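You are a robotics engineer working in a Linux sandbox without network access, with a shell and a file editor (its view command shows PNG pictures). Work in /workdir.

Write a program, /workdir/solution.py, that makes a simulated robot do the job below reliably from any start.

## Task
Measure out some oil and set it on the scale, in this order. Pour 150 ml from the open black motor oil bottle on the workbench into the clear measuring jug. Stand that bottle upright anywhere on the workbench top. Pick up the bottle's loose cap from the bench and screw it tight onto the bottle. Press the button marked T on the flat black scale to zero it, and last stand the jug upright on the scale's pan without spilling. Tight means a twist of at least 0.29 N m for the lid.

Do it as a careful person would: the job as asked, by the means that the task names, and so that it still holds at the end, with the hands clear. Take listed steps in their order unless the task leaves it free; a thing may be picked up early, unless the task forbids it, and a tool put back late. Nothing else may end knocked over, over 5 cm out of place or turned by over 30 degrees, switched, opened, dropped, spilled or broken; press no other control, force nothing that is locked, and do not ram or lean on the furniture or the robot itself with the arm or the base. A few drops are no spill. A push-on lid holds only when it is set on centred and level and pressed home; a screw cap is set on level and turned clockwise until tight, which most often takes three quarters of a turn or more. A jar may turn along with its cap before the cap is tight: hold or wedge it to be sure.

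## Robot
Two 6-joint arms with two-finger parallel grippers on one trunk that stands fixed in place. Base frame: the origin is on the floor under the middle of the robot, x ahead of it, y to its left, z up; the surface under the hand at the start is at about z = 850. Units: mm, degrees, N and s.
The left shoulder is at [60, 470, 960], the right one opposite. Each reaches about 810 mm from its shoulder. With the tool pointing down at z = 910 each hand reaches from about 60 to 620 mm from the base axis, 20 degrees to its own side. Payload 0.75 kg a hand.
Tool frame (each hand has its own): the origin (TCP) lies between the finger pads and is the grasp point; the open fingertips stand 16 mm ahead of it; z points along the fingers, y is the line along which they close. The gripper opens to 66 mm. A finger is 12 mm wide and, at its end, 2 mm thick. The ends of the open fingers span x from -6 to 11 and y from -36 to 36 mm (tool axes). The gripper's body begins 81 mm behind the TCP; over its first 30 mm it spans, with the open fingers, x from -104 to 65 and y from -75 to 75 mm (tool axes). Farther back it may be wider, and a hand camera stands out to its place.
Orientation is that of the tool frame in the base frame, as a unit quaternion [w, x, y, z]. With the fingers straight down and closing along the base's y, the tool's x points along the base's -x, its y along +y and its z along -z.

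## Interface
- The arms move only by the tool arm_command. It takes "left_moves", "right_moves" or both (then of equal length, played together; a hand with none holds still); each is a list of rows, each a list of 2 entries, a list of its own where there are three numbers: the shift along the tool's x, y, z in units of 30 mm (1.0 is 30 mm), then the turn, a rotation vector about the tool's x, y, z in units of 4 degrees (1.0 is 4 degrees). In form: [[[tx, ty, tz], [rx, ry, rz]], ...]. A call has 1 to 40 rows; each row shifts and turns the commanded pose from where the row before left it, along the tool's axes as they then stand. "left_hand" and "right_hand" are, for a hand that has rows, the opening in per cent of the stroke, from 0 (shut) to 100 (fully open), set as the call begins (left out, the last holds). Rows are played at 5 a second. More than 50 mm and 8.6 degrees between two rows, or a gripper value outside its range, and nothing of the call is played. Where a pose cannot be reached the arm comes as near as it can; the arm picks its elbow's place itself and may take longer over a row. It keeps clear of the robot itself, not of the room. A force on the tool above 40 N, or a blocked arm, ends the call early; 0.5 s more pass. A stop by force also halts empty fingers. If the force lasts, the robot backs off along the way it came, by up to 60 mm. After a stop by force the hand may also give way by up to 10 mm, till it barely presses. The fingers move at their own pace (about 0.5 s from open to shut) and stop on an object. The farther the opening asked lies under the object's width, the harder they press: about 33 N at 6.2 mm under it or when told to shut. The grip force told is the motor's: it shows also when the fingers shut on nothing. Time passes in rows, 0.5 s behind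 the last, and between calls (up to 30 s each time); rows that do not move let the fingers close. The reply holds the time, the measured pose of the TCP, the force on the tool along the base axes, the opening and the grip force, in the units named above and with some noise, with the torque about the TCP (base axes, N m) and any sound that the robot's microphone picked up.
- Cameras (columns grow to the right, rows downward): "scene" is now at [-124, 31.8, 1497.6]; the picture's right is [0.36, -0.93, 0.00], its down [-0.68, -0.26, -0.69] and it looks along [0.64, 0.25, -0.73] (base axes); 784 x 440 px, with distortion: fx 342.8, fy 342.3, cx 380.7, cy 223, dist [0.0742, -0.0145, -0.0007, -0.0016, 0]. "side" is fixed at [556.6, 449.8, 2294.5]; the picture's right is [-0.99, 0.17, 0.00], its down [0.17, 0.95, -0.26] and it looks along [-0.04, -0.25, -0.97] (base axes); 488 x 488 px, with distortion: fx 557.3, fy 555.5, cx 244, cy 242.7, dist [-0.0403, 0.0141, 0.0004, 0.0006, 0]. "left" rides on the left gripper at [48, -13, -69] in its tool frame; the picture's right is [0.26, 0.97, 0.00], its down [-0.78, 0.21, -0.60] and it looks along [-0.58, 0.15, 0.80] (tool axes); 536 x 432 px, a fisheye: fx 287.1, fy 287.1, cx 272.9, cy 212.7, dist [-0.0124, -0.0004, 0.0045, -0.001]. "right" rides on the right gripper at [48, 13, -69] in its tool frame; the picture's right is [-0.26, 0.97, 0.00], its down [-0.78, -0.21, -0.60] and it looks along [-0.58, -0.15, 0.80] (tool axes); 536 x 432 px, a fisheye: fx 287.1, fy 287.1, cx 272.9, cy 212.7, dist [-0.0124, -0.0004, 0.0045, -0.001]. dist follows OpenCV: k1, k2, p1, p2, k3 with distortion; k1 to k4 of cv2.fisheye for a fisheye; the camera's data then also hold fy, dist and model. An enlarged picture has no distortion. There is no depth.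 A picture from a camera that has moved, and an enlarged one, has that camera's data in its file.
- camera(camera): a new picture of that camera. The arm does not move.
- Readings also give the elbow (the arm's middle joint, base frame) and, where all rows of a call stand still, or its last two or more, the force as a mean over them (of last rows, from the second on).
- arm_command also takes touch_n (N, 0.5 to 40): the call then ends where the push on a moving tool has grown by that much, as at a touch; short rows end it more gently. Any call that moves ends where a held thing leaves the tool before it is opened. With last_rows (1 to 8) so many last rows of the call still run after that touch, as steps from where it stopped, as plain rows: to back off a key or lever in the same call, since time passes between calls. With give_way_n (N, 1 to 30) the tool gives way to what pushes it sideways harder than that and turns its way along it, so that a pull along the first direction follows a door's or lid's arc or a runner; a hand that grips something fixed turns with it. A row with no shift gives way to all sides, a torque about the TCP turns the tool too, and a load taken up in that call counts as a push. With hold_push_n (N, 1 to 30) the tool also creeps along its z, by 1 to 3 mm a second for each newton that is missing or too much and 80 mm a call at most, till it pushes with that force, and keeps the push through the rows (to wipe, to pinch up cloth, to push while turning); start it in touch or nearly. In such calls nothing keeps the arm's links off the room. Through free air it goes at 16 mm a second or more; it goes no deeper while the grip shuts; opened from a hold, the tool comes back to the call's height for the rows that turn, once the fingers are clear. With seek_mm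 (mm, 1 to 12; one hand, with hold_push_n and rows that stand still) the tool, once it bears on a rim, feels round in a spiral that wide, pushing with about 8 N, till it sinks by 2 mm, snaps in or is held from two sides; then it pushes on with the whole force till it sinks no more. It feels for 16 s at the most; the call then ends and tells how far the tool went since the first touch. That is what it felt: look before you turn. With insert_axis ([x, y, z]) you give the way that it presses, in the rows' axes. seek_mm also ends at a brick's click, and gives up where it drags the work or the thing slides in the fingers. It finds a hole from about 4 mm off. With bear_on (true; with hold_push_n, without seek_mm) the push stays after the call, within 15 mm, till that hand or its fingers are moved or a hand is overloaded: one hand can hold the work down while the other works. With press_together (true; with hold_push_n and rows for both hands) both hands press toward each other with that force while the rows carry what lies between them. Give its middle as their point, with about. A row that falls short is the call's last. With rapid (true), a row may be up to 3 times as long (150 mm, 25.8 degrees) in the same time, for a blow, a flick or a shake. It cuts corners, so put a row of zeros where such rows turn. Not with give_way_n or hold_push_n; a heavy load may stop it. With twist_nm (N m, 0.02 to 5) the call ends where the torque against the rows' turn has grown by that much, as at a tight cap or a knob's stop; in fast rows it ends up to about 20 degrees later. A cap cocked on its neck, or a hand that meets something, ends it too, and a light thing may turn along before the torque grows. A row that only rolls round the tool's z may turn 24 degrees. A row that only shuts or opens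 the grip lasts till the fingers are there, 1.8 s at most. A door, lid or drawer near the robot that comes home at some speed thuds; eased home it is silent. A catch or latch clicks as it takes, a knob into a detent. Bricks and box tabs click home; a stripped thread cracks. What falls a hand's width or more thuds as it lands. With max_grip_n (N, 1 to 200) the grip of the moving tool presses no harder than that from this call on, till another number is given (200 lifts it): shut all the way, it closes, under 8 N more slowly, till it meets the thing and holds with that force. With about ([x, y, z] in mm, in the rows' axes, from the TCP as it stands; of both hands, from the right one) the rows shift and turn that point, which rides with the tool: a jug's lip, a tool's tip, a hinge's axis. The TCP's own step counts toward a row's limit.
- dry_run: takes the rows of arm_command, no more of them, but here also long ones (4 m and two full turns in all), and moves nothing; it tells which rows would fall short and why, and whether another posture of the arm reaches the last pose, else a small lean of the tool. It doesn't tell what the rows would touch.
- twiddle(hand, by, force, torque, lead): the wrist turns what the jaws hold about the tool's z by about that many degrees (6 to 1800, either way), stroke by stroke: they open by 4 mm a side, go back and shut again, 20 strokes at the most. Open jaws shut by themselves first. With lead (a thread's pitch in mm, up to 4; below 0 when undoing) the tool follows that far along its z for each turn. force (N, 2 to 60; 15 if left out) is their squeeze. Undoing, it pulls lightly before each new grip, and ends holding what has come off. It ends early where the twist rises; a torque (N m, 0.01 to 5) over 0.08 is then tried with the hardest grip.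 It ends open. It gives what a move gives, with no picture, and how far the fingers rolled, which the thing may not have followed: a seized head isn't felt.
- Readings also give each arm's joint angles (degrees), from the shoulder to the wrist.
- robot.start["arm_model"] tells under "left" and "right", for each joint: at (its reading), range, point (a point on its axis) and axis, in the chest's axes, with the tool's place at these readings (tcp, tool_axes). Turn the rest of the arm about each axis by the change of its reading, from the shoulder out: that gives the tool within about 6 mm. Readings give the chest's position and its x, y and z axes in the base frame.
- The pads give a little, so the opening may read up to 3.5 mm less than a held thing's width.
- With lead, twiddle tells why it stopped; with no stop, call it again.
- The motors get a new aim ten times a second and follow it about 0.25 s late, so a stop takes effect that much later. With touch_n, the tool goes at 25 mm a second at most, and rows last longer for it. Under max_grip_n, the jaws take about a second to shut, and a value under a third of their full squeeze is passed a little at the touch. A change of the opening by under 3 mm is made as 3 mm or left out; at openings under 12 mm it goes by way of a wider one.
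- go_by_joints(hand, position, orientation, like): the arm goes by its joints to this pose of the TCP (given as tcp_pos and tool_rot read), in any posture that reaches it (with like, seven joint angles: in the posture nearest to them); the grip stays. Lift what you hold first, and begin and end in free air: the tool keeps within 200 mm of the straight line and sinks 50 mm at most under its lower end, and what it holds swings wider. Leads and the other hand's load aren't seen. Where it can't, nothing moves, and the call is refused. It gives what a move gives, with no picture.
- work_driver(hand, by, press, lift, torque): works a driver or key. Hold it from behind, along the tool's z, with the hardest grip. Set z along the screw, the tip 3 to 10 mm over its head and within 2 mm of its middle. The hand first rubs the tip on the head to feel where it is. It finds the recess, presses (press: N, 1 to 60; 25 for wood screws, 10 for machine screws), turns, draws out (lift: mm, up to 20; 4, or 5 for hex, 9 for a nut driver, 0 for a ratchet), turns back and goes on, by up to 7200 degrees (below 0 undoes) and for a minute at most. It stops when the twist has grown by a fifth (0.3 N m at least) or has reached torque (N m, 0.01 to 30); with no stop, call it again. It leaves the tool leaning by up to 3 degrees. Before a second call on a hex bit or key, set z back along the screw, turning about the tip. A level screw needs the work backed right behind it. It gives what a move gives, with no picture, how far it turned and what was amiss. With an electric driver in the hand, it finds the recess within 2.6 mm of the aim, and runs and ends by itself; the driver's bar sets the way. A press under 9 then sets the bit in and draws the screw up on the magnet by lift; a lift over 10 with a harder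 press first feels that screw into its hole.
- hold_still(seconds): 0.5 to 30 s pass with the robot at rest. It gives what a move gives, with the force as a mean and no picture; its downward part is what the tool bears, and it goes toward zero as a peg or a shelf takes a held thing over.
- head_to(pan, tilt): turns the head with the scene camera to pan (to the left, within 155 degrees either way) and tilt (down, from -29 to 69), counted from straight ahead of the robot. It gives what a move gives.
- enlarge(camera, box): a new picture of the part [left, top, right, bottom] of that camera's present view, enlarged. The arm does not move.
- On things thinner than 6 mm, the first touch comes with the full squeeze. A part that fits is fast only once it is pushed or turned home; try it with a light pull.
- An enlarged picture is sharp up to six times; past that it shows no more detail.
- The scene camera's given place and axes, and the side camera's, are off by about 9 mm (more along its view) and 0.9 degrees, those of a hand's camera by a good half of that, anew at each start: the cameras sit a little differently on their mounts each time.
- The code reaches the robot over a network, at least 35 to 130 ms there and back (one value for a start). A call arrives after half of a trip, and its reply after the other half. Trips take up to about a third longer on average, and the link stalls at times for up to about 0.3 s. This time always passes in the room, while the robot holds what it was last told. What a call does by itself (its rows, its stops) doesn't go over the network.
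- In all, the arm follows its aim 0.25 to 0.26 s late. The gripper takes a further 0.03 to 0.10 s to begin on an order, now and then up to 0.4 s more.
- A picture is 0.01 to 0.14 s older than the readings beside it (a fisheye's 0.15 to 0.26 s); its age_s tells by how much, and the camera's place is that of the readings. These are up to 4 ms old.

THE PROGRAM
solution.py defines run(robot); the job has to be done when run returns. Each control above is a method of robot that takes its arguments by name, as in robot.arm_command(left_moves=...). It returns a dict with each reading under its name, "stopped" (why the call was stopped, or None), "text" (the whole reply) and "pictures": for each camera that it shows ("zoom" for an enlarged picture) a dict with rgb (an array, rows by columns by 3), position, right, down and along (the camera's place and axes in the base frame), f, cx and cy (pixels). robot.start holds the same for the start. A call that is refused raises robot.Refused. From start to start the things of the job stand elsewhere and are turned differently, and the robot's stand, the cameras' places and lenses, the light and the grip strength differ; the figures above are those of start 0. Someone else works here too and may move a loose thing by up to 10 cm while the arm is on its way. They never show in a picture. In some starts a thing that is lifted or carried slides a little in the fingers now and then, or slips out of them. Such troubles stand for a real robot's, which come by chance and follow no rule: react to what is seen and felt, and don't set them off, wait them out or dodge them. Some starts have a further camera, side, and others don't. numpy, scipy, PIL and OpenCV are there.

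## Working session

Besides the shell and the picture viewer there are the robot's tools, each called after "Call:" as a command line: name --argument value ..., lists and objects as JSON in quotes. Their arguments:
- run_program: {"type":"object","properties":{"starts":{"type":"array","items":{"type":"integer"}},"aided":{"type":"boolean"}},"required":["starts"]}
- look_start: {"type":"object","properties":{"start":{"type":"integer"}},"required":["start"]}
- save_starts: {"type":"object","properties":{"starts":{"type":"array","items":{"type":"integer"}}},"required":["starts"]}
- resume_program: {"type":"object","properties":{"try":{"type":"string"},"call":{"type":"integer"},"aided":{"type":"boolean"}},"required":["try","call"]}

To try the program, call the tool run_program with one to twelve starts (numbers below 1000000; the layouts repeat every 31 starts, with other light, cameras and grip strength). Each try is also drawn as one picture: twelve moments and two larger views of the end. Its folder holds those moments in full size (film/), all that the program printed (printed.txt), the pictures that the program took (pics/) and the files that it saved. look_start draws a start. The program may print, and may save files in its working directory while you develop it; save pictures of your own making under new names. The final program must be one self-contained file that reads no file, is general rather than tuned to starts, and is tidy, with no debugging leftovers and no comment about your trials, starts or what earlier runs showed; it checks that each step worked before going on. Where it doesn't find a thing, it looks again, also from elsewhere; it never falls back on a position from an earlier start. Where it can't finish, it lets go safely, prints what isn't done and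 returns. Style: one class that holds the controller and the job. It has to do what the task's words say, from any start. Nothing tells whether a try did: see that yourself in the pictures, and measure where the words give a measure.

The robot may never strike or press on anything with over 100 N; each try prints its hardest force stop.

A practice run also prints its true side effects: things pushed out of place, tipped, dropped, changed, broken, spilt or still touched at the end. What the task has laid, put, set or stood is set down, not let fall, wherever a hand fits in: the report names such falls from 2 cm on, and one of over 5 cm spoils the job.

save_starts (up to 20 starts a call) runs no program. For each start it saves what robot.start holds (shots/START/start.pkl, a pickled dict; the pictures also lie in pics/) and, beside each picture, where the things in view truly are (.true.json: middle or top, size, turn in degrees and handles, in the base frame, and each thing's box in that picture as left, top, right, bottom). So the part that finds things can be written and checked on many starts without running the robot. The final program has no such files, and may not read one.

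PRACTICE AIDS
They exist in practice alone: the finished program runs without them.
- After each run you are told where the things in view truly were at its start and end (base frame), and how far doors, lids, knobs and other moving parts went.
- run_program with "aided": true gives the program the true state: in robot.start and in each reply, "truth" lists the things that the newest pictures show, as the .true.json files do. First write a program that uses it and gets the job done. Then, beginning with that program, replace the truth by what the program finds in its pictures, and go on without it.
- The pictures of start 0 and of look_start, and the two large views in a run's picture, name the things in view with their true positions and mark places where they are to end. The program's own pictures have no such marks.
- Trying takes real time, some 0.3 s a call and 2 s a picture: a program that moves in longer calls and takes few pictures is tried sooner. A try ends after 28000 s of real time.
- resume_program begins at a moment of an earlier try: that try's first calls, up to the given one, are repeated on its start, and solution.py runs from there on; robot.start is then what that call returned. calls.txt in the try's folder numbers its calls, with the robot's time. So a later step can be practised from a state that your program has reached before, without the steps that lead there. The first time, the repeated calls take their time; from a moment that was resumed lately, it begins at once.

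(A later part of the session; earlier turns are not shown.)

```bash
cd /workdir && cat src/30_fit.py src/40_things.py
```

```text
# ---------------------------------------------------------------- fitting outlines

def mesh_edges(grid):
    """Convex edges of a mesh of rings: middles, vectors and the normals of the two faces."""
    after = np.roll(grid, -1, 1)
    normals = unit(np.cross(after[:-1] - grid[1:], after[1:] - grid[:-1]))
    centres = (grid[:-1] + grid[1:] + after[:-1] + after[1:]) / 4
    kinds = [(grid[:-1], grid[1:], np.roll(normals, 1, 1), normals,
              centres - np.roll(centres, 1, 1)),
             (grid[1:-1], after[1:-1], normals[:-1], normals[1:], centres[1:] - centres[:-1])]
    edges = [np.stack([(a + b) / 2, b - a, n, m], -2)[((m - n) * step).sum(-1) > 1e-6]
             for a, b, n, m, step in kinds]
    return np.concatenate(edges)


def finer(table, step):
    """A table of rows that begin with a radius and a height, filled in to this spacing."""
    table = np.array(table, float)
    parts = [np.linspace(a, b, int(np.hypot(*(b - a)[:2]) / step) + 1, endpoint=False)
             for a, b in zip(table[:-1], table[1:])]
    return np.concatenate(parts + [table[-1:]])


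def rounded(table, count=72, step=3.0):
    """Rings from rows of half length, height, half width and corner radius, from the bottom up."""
    around = level(np.r_[0, np.arange(0.5, 360), 360])
    rings = []
    for length, z, width, corner in finer(table, step):
        ring = np.sign(around.round(9)) * [length - corner, width - corner, 0] + corner * around
        way = np.r_[0, np.cumsum(np.linalg.norm(np.diff(ring, axis=0), axis=1))]
        marks = np.linspace(0, way[-1], count, endpoint=False)
        rings.append(np.stack([np.interp(marks, way, v) for v in ring.T], -1) + z * UP)
    return np.array(rings)


def lathe(profile, count=72, step=3.0):
    """The rings of a round thing with this profile of radii and heights."""
    return rounded([(r, z, r, r) for r, z in profile], count, step)


def outline(edges, eye):
    """Points, outward normals and lengths of the line where a mesh turns away from the eye."""
    sight = unit(eye - edges[:, 0])
    a, b = (edges[:, 2] * sight).sum(1), (edges[:, 3] * sight).sum(1)
    on = a * b < 0
    edges, sight = edges[on], sight[on]
    normals = unit(np.abs(b[on, None]) * edges[:, 2] + np.abs(a[on, None]) * edges[:, 3])
    lengths = np.abs((np.cross(normals, sight) * edges[:, 1]).sum(1))
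    keep = lengths > 0.2
    return edges[keep, 0], normals[keep], lengths[keep]


def sample(image, uv):
    uv = np.asarray(uv, np.float32)
    flat = uv.reshape(-1, uv.shape[-2], 2)
    values = cv2.remap(image, flat[..., 0], flat[..., 1], cv2.INTER_LINEAR,
                       borderMode=cv2.BORDER_REPLICATE)
    return values.reshape(uv.shape[:-1] + image.shape[2:])


def seen_outline(cam, edges, pose):
    """The outline within a picture: own points, pixels, normals, pixels a mm and lengths."""
    points, normals, lengths = outline(edges, local(pose, cam["p"]))
    uv = project(cam, placed(pose, points))
    along = np.cross(normals, unit(points - local(pose, cam["p"])))
    tangents = project(cam, placed(pose, points + 0.1 * along)) - uv
    outward = project(cam, placed(pose, points + 0.1 * normals)) - uv
    across = unit(tangents[:, ::-1] * [1, -1])
    scale = (across * outward).sum(1) * 10
    inside = in_view(cam, uv, 4)
    return [v[inside] for v in (points, uv, across * np.sign(scale)[:, None], np.abs(scale),
                                lengths)]


def hidden(cam, points):
    """Which points lie behind the camera's blockers."""
    blockers = cam.get("blockers", np.empty((0, 3))) - cam["p"]
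    sights = points - cam["p"]
    depths = unit(sights) @ blockers.T
    return (((blockers ** 2).sum(1) - depths ** 2 < 11 ** 2)
            & (depths < np.linalg.norm(sights, axis=1)[:, None] - 8)).any(1)


def find_edges(image, uv, across, reach, strength):
    """How many pixels outward the best edge lies from each point, and how strong it is."""
    steps = np.linspace(-1, 1, 2 * int(np.max(reach, initial=2)) + 9)
    offsets = steps * (np.reshape(reach, (-1, 1)) + 1.5)
    spots = uv[:, None] + offsets[..., None] * across[:, None]
    sideways = across[:, None, ::-1] * [1, -1]
    rise = sum(sample(image, spots + side + across[:, None])
               - sample(image, spots + side - across[:, None])
               for side in (-1.5 * sideways, 0, 1.5 * sideways)) / 3
    power = strength(rise)
    peaks = (power[:, 1:-1] >= power[:, :-2]) & (power[:, 1:-1] > power[:, 2:])
    rated = power[:, 1:-1] * peaks * np.exp(-1.2 * steps[1:-1] ** 2)
    rows, best = np.arange(len(uv)), rated.argmax(1) + 1
    fine = peak_offset(power[rows, best - 1], power[rows, best], power[rows, best + 1])
    shift = offsets[rows, best] + np.clip(fine, -1, 1) * (offsets[:, 1] - offsets[:, 0])
    return shift, power[rows, best] * (rated.max(1, initial=0) > 0)


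def fit_outline(cam, thing, pose, spread, reaches=(6, 4, 2, 1.2)):
    """Fit a thing's pose to its edges in a picture; also gives the share of outline that fits."""
    image = thing["image"](cam["rgb"])
    spread, change, share = np.array(spread, float), np.zeros(6), 0.0
    free = np.flatnonzero(spread > 0)
    for reach in reaches:
        now = nudged(pose, change)
        points, uv, across, scale, lengths = seen_outline(cam, thing["edges"], now)
        if len(uv) < 8:
            return pose, 0.0
        shift, power = find_edges(image, uv, across, reach * scale, thing["strength"])
        moves = [project(cam, placed(nudged(pose, change + 0.1 * step), points)) - uv
                 for step in np.eye(6)[free]]
        slopes, misses = 10 * (np.array(moves) * across).sum(-1).T / scale[:, None], shift / scale
        shown = lengths * ~hidden(cam, placed(now, points))
        trust, step = shown * np.clip(power, 0, 1), np.zeros(len(free))
        for width in reach * np.array([1.0, 0.6, 0.4, 0.3, 0.25, 0.25]):
            w = trust / (1 + ((misses - slopes @ step) / width) ** 2) ** 2 / 2
            step = np.linalg.solve((slopes.T * w) @ slopes + np.diag(spread[free] ** -2),
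                                   (slopes.T * w) @ misses - change[free] / spread[free] ** 2)
        change[free] += step
        share = trust @ (np.abs(misses - slopes @ step) < 0.7) / max(shown.sum(), lengths.sum() / 2)
    return nudged(pose, change), float(share)


def edge_directions(image, faint):
    """Each pixel's edge direction at twice its angle, with a length that nears 1 on clear edges."""
    du, dv = (cv2.Sobel(image, cv2.CV_32F, *order, scale=0.25).reshape(*image.shape[:2], -1)
              for order in ((1, 0), (0, 1)))
    field = np.stack([(du * du - dv * dv).sum(-1), (2 * du * dv).sum(-1)], -1)
    return field / ((du * du + dv * dv).sum(-1) + faint ** 2)[..., None]


def search(cam, thing, x_range, y_range, step, count, z=BENCH_Z):
    """The best separate standing poses in an area, by how their outlines lie along edges."""
    grid = level_grid(x_range, y_range, z, step)
    field = edge_directions(thing["image"](cam["rgb"]), thing["faint"])
    per_mm = cam["f"][0] / np.linalg.norm(grid.mean((0, 1)) - cam["p"])
    field = blur(field, max(0.4 * step * per_mm, 0.6))
    found = []
    for rows in np.array_split(grid, 1 + int(np.ptp(x_range) / 110), 0):
        for block in np.array_split(rows, 1 + int(np.ptp(y_range) / 110), 1):
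            spots = block.reshape(-1, 3)
            middle = spots.mean(0)
            for yaw in np.arange(0, thing["period"], 2 * step):
                pose = standing(middle, yaw, z)
                points, uv, across, _, lengths = seen_outline(cam, thing["edges"], pose)
                if len(uv) < 20:
                    continue
                way = np.cumsum(lengths)
                pick = np.searchsorted(way, np.linspace(0, 0.999, 150) * way[-1])
                points, uv, (u, v) = placed(pose, points[pick]), uv[pick], across[pick].T
                slopes = np.array([project(cam, points + axis) - uv for axis in np.eye(3)[:2]])
                values = sample(field, uv + np.tensordot((spots - middle)[:, :2], slopes, 1))
                scores = values.reshape(len(spots), -1) @ np.c_[u * u - v * v, 2 * u * v].ravel()
                found.append((scores.max(), spots[scores.argmax()], yaw))
    best = []
    for _, spot, yaw in sorted(found, key=lambda entry: -entry[0]):
        if len(best) < count and all(np.linalg.norm(spot - other[0]) > 30 for other in best):
            best.append(standing(spot, yaw, z))
    return best


# ---------------------------------------------------------------- the things

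def redness(rgb):
    rgb = blur(rgb, 0.8)
    return ((rgb[..., 0] - rgb[..., 1:].max(-1)) / (rgb.max(-1) + 25))[..., None]


def log_colours(rgb):
    return blur(np.log(rgb + 20.0), 0.8)


def contrast(full):
    return lambda rise: np.linalg.norm(rise, axis=-1) / full


def jug_edges():
    """A tapered beaker with its spout toward -x and a flat hook of a handle toward +x."""
    wall = lathe([(0.1, 0), (48, 0), (48.8, 1.5), (JUG_RADIUS, JUG_HEIGHT),
                  (JUG_RADIUS - 1.5, JUG_HEIGHT), (JUG_RADIUS - 1.7, JUG_HEIGHT - 3)], 96)
    angles = np.arange(96) * 360 / 96
    spout = np.clip(1 - np.abs(angles - 180) / 36, 0, 1) ** 1.6
    rise = np.clip((wall[..., 2] - 107) / (JUG_HEIGHT - 107), 0, 1) ** 2
    wall += 14.3 * (spout * rise)[..., None] * level(angles)
    path = np.insert(finer([(57, 133), (80, 132), (90, 125), (93, 112), (92, 70), (89, 34)], 3),
                     1, 0, axis=1)
    normals = np.cross([0, 1, 0], unit(np.gradient(path, axis=0)))
    around = level(np.arange(16) * 22.5)
    handle = path[:, None] + 4.5 * around[:, :1] * normals[:, None] + 11 * around * [0, 1, 0]
    floor = lathe([(46.5, 1.5), (47, 2.5), (0.1, 2.5)], 96, 50)
    return np.concatenate([mesh_edges(part) for part in (wall, handle, floor)])


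def scale_edges():
    """The rims of a flat slab, of its display and of its button, which lie toward -x."""
    def rim(length, width, corner, z, count):
        return rounded([(length - 4, z - 0.5, width - 4, 0.1), (length, z, width, corner),
                        (0.1, z, 0.1, 0.1)], count, 200)

    parts = (rim(110, 85, 20, PAN_Z, 240), rim(12, 30, 0.5, PAN_Z, 64) + DISPLAY * [1, 1, 0],
             rim(9, 9, 9, BUTTON[2], 24) + BUTTON * [1, 1, 0])
    return np.concatenate([mesh_edges(part) for part in parts])


def lit_display(shades):
    """Whether a scale is much brighter at its display than around it."""
    spots = DISPLAY + level_grid((-9, 9), (-27, 27), 0, 3.0)
    return np.median(shades(spots)) > 1.6 * np.median(shades(spots + [32, 0, 0]))


def black_body(shades):
    """Whether a bottle is much darker below its shoulder than the bench round its foot."""
    around = level(np.arange(0, 360, 5))[None]
    body = around * [40, 12, 0] + UP * np.arange(120, 160, 5)[:, None, None]
    return np.percentile(shades(body), 30) < 0.8 * np.median(shades(around * [95, 70, 0]))


CAP_HEIGHT, CAP_WIDTH, CAP_TIGHT_Z = 22.0, 38.4, 205.0
MOUTH_Z, MOUTH_RADIUS = 223.0, 16.6
JUG_HEIGHT, JUG_RADIUS = 145.0, 59.1
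PAN_Z = 18.0
PAN, DISPLAY, BUTTON = np.array([[18, 0, PAN_Z], [-86, 0, PAN_Z], [-86, -55, PAN_Z + 3]])
THINGS = {
    "cap": {"edges": mesh_edges(lathe([(0.1, 0), (19.8, 0), (19.8, 1.5), (19.4, 2), (19.3, 20.3),
                                       (18, CAP_HEIGHT), (0.1, CAP_HEIGHT)], 48)),
            "image": redness, "strength": lambda rise: -rise[..., 0] / 0.12,
            "faint": 0.15, "period": 1, "enough": 0.45,
            "solids": [(-20, 20, 20, 0, 22, 20)]},
    "bottle": {"edges": mesh_edges(rounded(
        [(0.1, 0, 0.1, 0.1), (53, 0, 24, 15), (56.5, 2, 27, 17), (58.1, 6, 28.5, 18.5),
         (58.1, 135, 28.5, 18.5), (57.7, 148, 27.8, 18.5), (54.3, 158, 26.8, 19.5),
         (43, 170, 23.7, 19.3), (30.3, 182, 22, 18), (19, 192, 18.8, 17), (16.5, 198, 16.5, 16.5),
         (16.6, 210, 16.6, 16.6), (16.2, 210, 16.2, 16.2), (16.2, 207, 16.2, 16.2)], 96)),
        "image": log_colours, "strength": contrast(0.12), "faint": 0.08, "period": 180,
        "enough": 0.52, "looks": black_body,
        "solids": [(-58.5, 58.5, 29, 0, 165, 15), (-45, 45, 25, 0, 182, 18),
                   (-30, 30, 22, 0, 194, 18), (-20, 20, 20, 0, 230, 20)]},
    "jug": {"edges": jug_edges(), "image": log_colours, "strength": contrast(0.06),
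            "faint": 0.04, "period": 360, "enough": 0.46,
            "solids": [(-60, 60, 60, 0, 145, 60), (-74, 0, 20, 110, 145, 15),
                       (0, 101, 12, 25, 140, 3)]},
    "scale": {"edges": scale_edges(), "image": log_colours, "strength": contrast(0.12),
              "faint": 0.08, "period": 360, "enough": 0.45, "looks": lit_display,
              "solids": [(-110, 110, 85, 0, 21, 15)]}}


def refit(name, cam, pose):
    """The pose of a standing thing close to a guess, and how well it fits; 1 is enough."""
    thing = THINGS[name]
    pose, share = fit_outline(cam, thing, pose, [8, 8, 0, 0, 0, 6 * (thing["period"] > 1)])
    shades = blur(cam["rgb"].max(-1), 1.0)
    if "looks" in thing and not thing["looks"](
            lambda points: sample(shades, project(cam, placed(pose, points)))):
        share /= 2
    return pose, share / thing["enough"]


def locate(name, cam, guess, span=15.0):
    """Like refit, for a guess that is farther off and may be turned any way."""
    x, y, z = guess[0]
    found = search(cam, THINGS[name], (x - span, x + span), (y - span, y + span), 1.5, 1, z)
    return refit(name, cam, found[0]) if found else (guess, 0.0)


# ---------------------------------------------------------------- room to move

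def box_points(low, high, step=14.0):
    """Points on the faces of a box."""
    axes = [np.linspace(a, b, int(np.ceil(abs(b - a) / step)) + 1) for a, b in zip(low, high)]
    points = np.stack(np.meshgrid(*axes), -1).reshape(-1, 3)
    return points[((points == low) | (points == high)).any(1)]


def hand_points(opening):
    """Points on the gripper's body and both fingers, in the tool's axes."""
    parts = [((-29, 6, -74), (31, 30, -45)), ((-19, 4, -45), (22, 24, -28)),
             ((-11, 2, -28), (15, 16, -8)), ((-6, 0, -8), (11, 6, 16))]
    finger = np.concatenate([box_points(*part) for part in parts]) + [0, opening / 2, 0]
    body = [((-22, -76, -101), (22, 76, -74)), ((-116, -24, -139), (-38, 24, -97)),
            ((20, -30, -96), (65, 30, -69)), ((-42, -42, -235), (42, 42, -101))]
    return np.concatenate([finger, finger * [1, -1, 1]] + [box_points(*part) for part in body])


def solid_distance(pose, solid, points):
    """Distances to an upright block: its ends in x, half width, foot, top and corner radius."""
    start, end, width, foot, top, corner = solid
    d = (np.abs(local(pose, points) - [(start + end) / 2, 0, (foot + top) / 2])
         - [(end - start) / 2 - corner, width - corner, (top - foot) / 2])
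    side = np.linalg.norm(np.maximum(d[:, :2], 0), axis=1) + np.minimum(d[:, :2].max(1), 0) - corner
    return (np.hypot(np.maximum(side, 0), np.maximum(d[:, 2], 0))
            + np.minimum(np.maximum(side, d[:, 2]), 0))


@functools.cache
def thing_points(name):
    """Points all over a thing, in its own axes."""
    points = THINGS[name]["edges"][:, 0]
    return points[np.unique((points / 12).round(), axis=0, return_index=True)[1]]


def pour_pose(way, tilt):
    """The bottle, rolled to its right by this tilt, on a way that ends with its lip over the jug."""
    jug, heading, lift = way
    axes = turn([0, 0, heading]) @ turn([tilt, 0, 0])
    heights = np.array([263, 261, 229, 188, 180]) + lift * np.array([1, 0.8, 0.45, 0.22, 0])
    lip = (jug + level(heading + 90) * np.interp(tilt, [0, 30, 55], [180, 102, 24])
           + UP * np.interp(tilt, [0, 30, 55, 80, 100], heights))
    return lip - axes @ [0, -MOUTH_RADIUS, MOUTH_Z], axes


SIDE_GRASP = np.array([-5.0, 0.0, 110.0]), tool_axes(0, 90)
HOLD_GRASP = np.array([-22.0, 0.0, 120.0]), tool_axes(0, 90)
FINGERTIP = np.array([2.5, 0.0, 16.0])
SAFE_Z = BENCH_Z + 295
OPEN_HAND = hand_points(66)
HAND_WITH_BOTTLE = np.concatenate([OPEN_HAND, local(SIDE_GRASP, thing_points("bottle"))])


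def neck_grasps(radial):
    """Grips on the bottle's neck, for an arm that comes along this heading in the bottle's axes."""
    return [(UP * (216 - 0.04 * lean), tool_axes(radial + aside, lean))
            for lean in (0, 15, 30, 45) for aside in (0, -30, 30, -60, 60)]


def cap_grasps(radial, leans=(0,)):
    return [(UP * (2 + level(lean) @ [16, 11, 0]), tool_axes(radial + aside, lean))
            for lean in leans for aside in sorted(range(-160, 161, 20), key=abs)]


def rim_grasps(radial):
    """Pinches on the jug's wall, well away from its handle and its spout."""
    grasps = []
    for lean, aside, side in itertools.product((0, 20, 35, 50, 62),
                                               (0, 25, -25, 50, -50, 90, -90), (1, -1)):
        around = radial + aside + 90 * side
        if 32 < abs(wrap(around)) < 135:
            depth = 12 + 0.1 * lean
            axes = turn(4 * level(around + 90)) @ tool_axes(radial + aside, lean)
            grasps.append((level(around) * (JUG_RADIUS - 0.8 - 0.07 * depth)
                           + UP * (JUG_HEIGHT - depth), axes))
    return grasps
```

```bash
cd /workdir && ls dev runs; for f in dev/b.sh dev/mk.sh dev/sub.py dev/harness.py dev/full.py dev/e13.py dev/p13.py dev/p2.py dev/s.sh dev/r.sh; do echo "=== $f"; cat $f; done
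```

```text
dev:
a1.py
a2.py
a3.py
a4.py
a5.py
a6.py
b.sh
base.py
e1.py
e10.py
e11.py
e12.py
e13.py
e14.py
e15.py
e16.py
e17.py
e2.py
e3.py
e4.py
e5.py
e6.py
e7.py
e8.py
e9.py
f1.py
f2.py
full.py
harness.py
lib.py
mk.sh
mont.py
o.sh
p1.py
p10.py
p11.py
p12.py
p13.py
p2.py
p3.py
p4.py
p5.py
p6.py
p7.py
p8.py
p9.py
r.sh
reg.py
s.sh
sb.py
shape.py
sj.py
sub.py
summ.py
t_kin.py
t_search.py
v1.py
v10.py
v11.py
v12.py
v13.py
v14.py
v15.py
v16.py
v17.py
v18.py
v19.py
v2.py
v3.py
v4.py
v5.py
v6.py
v7.py
v8.py
v9.py

runs:
003_start1
004_start17
005_start0
006_start2
006_start31
006_start5
007_start17
008_start1
008_start19
008_start4
009_start1
010_start4
011_start4
012_start4
013_start14
013_start17
013_start20
013_start22
013_start23
013_start25
013_start3
013_start7
014_start3
015_start3
016_start3
017_start3
018_start3
019_start3
020_start100
020_start101
020_start103
020_start106
020_start110
020_start114
021_start100
022_start100
023_start100
024_start106
025_start106
=== dev/b.sh
#!/bin/bash
# build a dev program: all of src without its run(), the harness and the named parts
cd /workdir; (cat src/*.py | python3 -c "import sys; s=sys.stdin.read(); print(s[:s.rindex('def run(robot)')])"; cat dev/harness.py dev/full.py "$@") > solution.py; python3 -m py_compile solution.py && echo built
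=== dev/mk.sh
#!/bin/bash
cd /workdir; cat "$@" > solution.py; python3 -m py_compile solution.py && echo built
=== dev/sub.py
def sub(path, old, new):
    path='/workdir/src/'+path; s=open(path).read(); assert s.count(old)==1, (path, old, s.count(old)); open(path,'w').write(s.replace(old,new))
def between(path, start, end, new):
    path='/workdir/src/'+path; s=open(path).read(); a=s.index(start); b=len(s) if end is None else s.index(end,a+1); open(path,'w').write(s[:a]+new+s[b:])
=== dev/harness.py


import sys, pickle, time, traceback
np.set_printoptions(suppress=True, precision=1, linewidth=200)
class Dev(OilJob):
    def __init__(s, robot, saved=None):
        s.log=[]; s.truth={}; s.n=0; s.tag=''
        if saved is None: OilJob.__init__(s, robot)
        else:
            s.__dict__.update(saved); s.robot=robot; s.state.update(robot.start); s.log=[]; s.n=0; s.__dict__.setdefault('loads',{h:np.array([0,.7,.3,0,0,0]) for h in HANDS})
        s.see(robot.start)
    def see(s,r):
        for t in r.get('truth',[]) or []: s.truth[t['name']]=t
    def call(s, name, **kw):
        r=OilJob.call(s,name,**kw); s.n+=1; s.see(r)
        if r.get('pictures'): s.log.append((s.n,s.tag,{k:v for k,v in s.state.items() if k not in('pictures','truth','arm_model')},r['pictures'],dict(s.truth),s.head_error.copy(),dict(s.errors)))
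        known=('time_s','left_','right_','chest','head pan','taken')
        ex=[l for l in r['text'].split('\n') if l and not l.startswith(known+('stops so far',)) and 'joints allow' not in l and 'of its own' not in l]
        hs=[h for h in HANDS if h+'_moves' in kw or kw.get('hand')==h]
        for h in hs:
            p,R=s.pose(h); o={k:v for k,v in kw.items() if k not in('left_moves','right_moves','position','orientation','like','hand')}
            print(f"#{s.n} t={s.state['time_s']} {name} {h[0]} n={len(kw.get(h+'_moves',[]))} {o or ''} p={p} q={s.joints(h)} F={s.state[h+'_contact_force']} M={s.state[h+'_moment']} o={s.state[h+'_opening']} g={s.state[h+'_grasp_force']}")
        if ex or r.get('stopped'): print(f'#{s.n}   TEXT',ex,r.get('stopped'))
        return r
    def snapshot(s,name):
        pickle.dump({k:v for k,v in s.__dict__.items() if k not in('robot','log')},open(name+'.pkl','wb')); print('SNAP',name,'at call',s.n)
    def true(s,name,key='centre'): return np.array(s.truth[name][key],float)
    def tell(s,*names):
        s.look()
        for n in names: print('TRUTH',{k:v for k,v in s.truth[n].items() if k not in('size',)})
def harness(robot, body, saved=None):
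    out=sys.stdout; sys.stdout=open('out.txt','w')
    d=Dev(robot, saved and pickle.load(open(saved,'rb')))
    try: body(d)
    except Exception: traceback.print_exc(file=sys.stdout); print('EXCEPTION',file=out)
    finally:
        pickle.dump(d.log,open('log.pkl','wb')); sys.stdout.flush(); sys.stdout=out
=== dev/full.py
NAMES=('motor oil bottle','lid','measuring jug')
def attempt(s,step,tries=3):
    print('=== STEP',step.__name__,'t',s.state['time_s'],'real',round(time.time()-T0)); s.tag=step.__name__
    ok=OilJob.attempt(s,step,tries)
    s.look(); print('=== END',step.__name__,ok,{n[:3]:(t.get('centre'),t.get('yaw'),t.get('tilt')) for n,t in s.truth.items() if n in NAMES or 'scale' in n})
    print('=== BELIEF',{n:(p[0].round(1).tolist(),round(heading_of(p))) for n,p in s.things.items()})
    if step.__name__=='weigh_jug' and 'scale' in s.things: s.tag='display'; s.enlarge(placed(s.things['scale'],np.array([[-86,0,18.]])))
    s.snapshot(step.__name__); sys.stdout.flush(); return ok
Dev.attempt=attempt
def logged(name,fmt):
    f=getattr(OilJob,name)
    def g(s,*a,**k):
        r=f(s,*a,**k); print('   >',name,fmt(s,a,r)); return r
    setattr(Dev,name,g)
logged('read_jug',lambda s,a,r:f"t={s.state['time_s']} tilt={tilt_of(s.held_pose('left')):.2f} V={r:.1f}")
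logged('find',lambda s,a,r:f"{a[0]} {r[0]} {heading_of(r):.1f}")
logged('look_down_at',lambda s,a,r:f"{a[0]} {r[0]} {heading_of(r):.1f}")
logged('check_held',lambda s,a,r:f"{s.held[a[0]][0]} at {s.held_pose(a[0])[0]} tilt {tilt_of(s.held_pose(a[0])):.1f} tcp-in-thing {inverse(s.held[a[0]][1])[0]}")
logged('cap_on_neck',lambda s,a,r:f"{r}")
logged('screw_cap',lambda s,a,r:f"{r}")
logged('choose_way',lambda s,a,r:'') if False else None
T0=time.time()
_refit=refit
def refit(name,cam,pose):
    r=_refit(name,cam,pose); print(f"   ~ refit {name} {'hand' if cam['fisheye'] else 'head'} fit={r[1]:.2f} moved={gap(r[0],pose)[0]:.1f},{gap(r[0],pose)[1]:.1f} at {r[0][0][:2]}"); return r
=== dev/e13.py
Dev.measure_out=lambda s,way: 0.0
def run(robot): harness(robot, lambda d: d.work())
=== dev/p13.py
__name__='x'; exec(open('dev/p2.py').read().replace("open('src/50_control.py').read()+open('src/55_world.py').read()+open('src/57_plan.py').read()","''.join(open(f).read() for f in sorted(glob.glob('src/[5-9]*.py')))"))
def sh(name,opts,lifts=(20,42,110,170)):
    c=J.choose_grasp(name,opts,50)
    if c is None: return f'{name} FAIL'
    cp=J.carry_path(name,J.things[name],c[2],lifts); st=[blend(a,b,s) for a,b in zip(cp,cp[1:]) for s in np.linspace(0,1,8)]
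    q=arm_joints(J.arms[c[0]],compose(J.things[name],c[1])); path=J.follow(c[0],[compose(p,c[1]) for p in cp+[c[2]]],q)
    r=(round(min(J.room(placed(p,thing_points(name)),[name,'bench']) for p in st)),round(J.rate(c[0],path,OPEN_HAND,[name,'bench']),1))
    J.things[name]=c[2]; return f"{name}:{c[0][0]}{round(180-tilt_of(c[1]))} {c[2][0][:2].round().astype(int)} up{cp[0][0][2]-850:.0f} {r}"
if len(sys.argv)>1:
  for n in map(int,sys.argv[1:]):
    setup(n); t0=time.time(); J.things['bottle']=J.place_for_bottle(J.pour_ways()); P=J.place_for_capping(); out=[]
    if P is None: print(n,'no place'); continue
    if J.rate_hold(P,['cap'])<min(0.9,J.rate_hold(P,['cap','jug'])): out.append(sh('jug',J.options_aside()))
    if J.rate_hold(P)<min(0.9,J.rate_hold(P,['cap'])): out.append(sh('cap',J.cap_options(P)))
    out.append(sh('bottle',J.bottle_options(P))); J.things['bottle']=P
    for k in range(2):
        c=J.choose_grasp('cap',itertools.product(['left'],cap_grasps(J.radial('left',J.things['cap'])),[None]),55)
        if c: break
        out.append(sh('cap',J.cap_options(P)))
    wr=J.way_down('right',raised(compose(P,HOLD_GRASP),135),['bottle'])[0]; wl=J.way_down('left',J.over_neck(265),['bottle'])[0]; rh=J.rate_hold(P); del J.things['cap']
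    out.append(sh('jug',J.jug_options(placed(J.things['scale'],PAN)),(16,40,80)))
    print(n,round(heading_of(P)),'hold %.1f %.1f %.1f'%(rh,wr,wl),bool(c),' | '.join(out),round(time.time()-t0),flush=True)
=== dev/p2.py
exec(open('dev/lib.py').read())
import json
src=open('src/50_control.py').read()+open('src/55_world.py').read()+open('src/57_plan.py').read(); exec(src)
J=job('runs/013_start3/cal.pkl'); h='left'; arm=J.arms[h]
def layout(n):
    T={}
    for f in glob.glob(f'shots/{n}/pics/*.true.json'):
        j=json.load(open(f)); 
        for t in (j['things'] if isinstance(j,dict) else j): T[t['name']]=t
    return T
if __name__=='__main__':
    T=layout(0); print(T)
def setup(n):
    T=layout(n); c=np.array(T['parts scale pan']['top'])-[68,-360,7]; jy=T['measuring jug']['yaw']
    J.things={'cap':standing(c),'bottle':standing(T['motor oil bottle']['centre'],T['motor oil bottle']['yaw']),
      'jug':standing(np.array(T['measuring jug']['centre'])-14*level(jy),jy),'scale':standing(c+[50,-360,0],0)}
    back=c[0]+192; J.strip=(back-265,back)
    J.fixtures=[(standing([back, 0]), (15, 900, 2000, 0, 75, 0)),(standing([back, 0]), (150, 900, 2000, 0, 450, 0)),
       (standing([c[0]+46,c[1]+507]), (-170, 5, 200, 0, 22, 0)),(standing([c[0]+46,c[1]+507]), (-330, 5, 175, 0, 95, 0))]
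    return T
=== dev/s.sh
#!/bin/bash
# short summary of runs: steps, mishaps, texts
for r in /workdir/runs/$1*; do echo "##### $(basename $r)"; grep -E "^(Mishap|Not done|The job|Poured|Traceback|[A-Za-z]*Error)|TEXT" $r/out.txt | grep -v -E "TEXT \['stops so far[^']*'\] None|changed by as much as|heard: click" | cut -c1-${2:-150} | uniq; done
=== dev/r.sh
#!/bin/bash
# r.sh RUN FROM TO [width]: calls FROM..TO of a run
awk -v a=$2 -v b=$3 '/^#[0-9]+/{n=substr($1,2)+0} n>=a&&n<=b' /workdir/runs/$1/out.txt | grep -v -E "TEXT \['stops so far[^']*'\] None" | sed -e "s/arm_command //; s/go_by_joints/gbj/; s/the force on the tool changed by as much.*/TOUCH/; s/  */ /g; s/'//g" | cut -c1-${4:-170}
```

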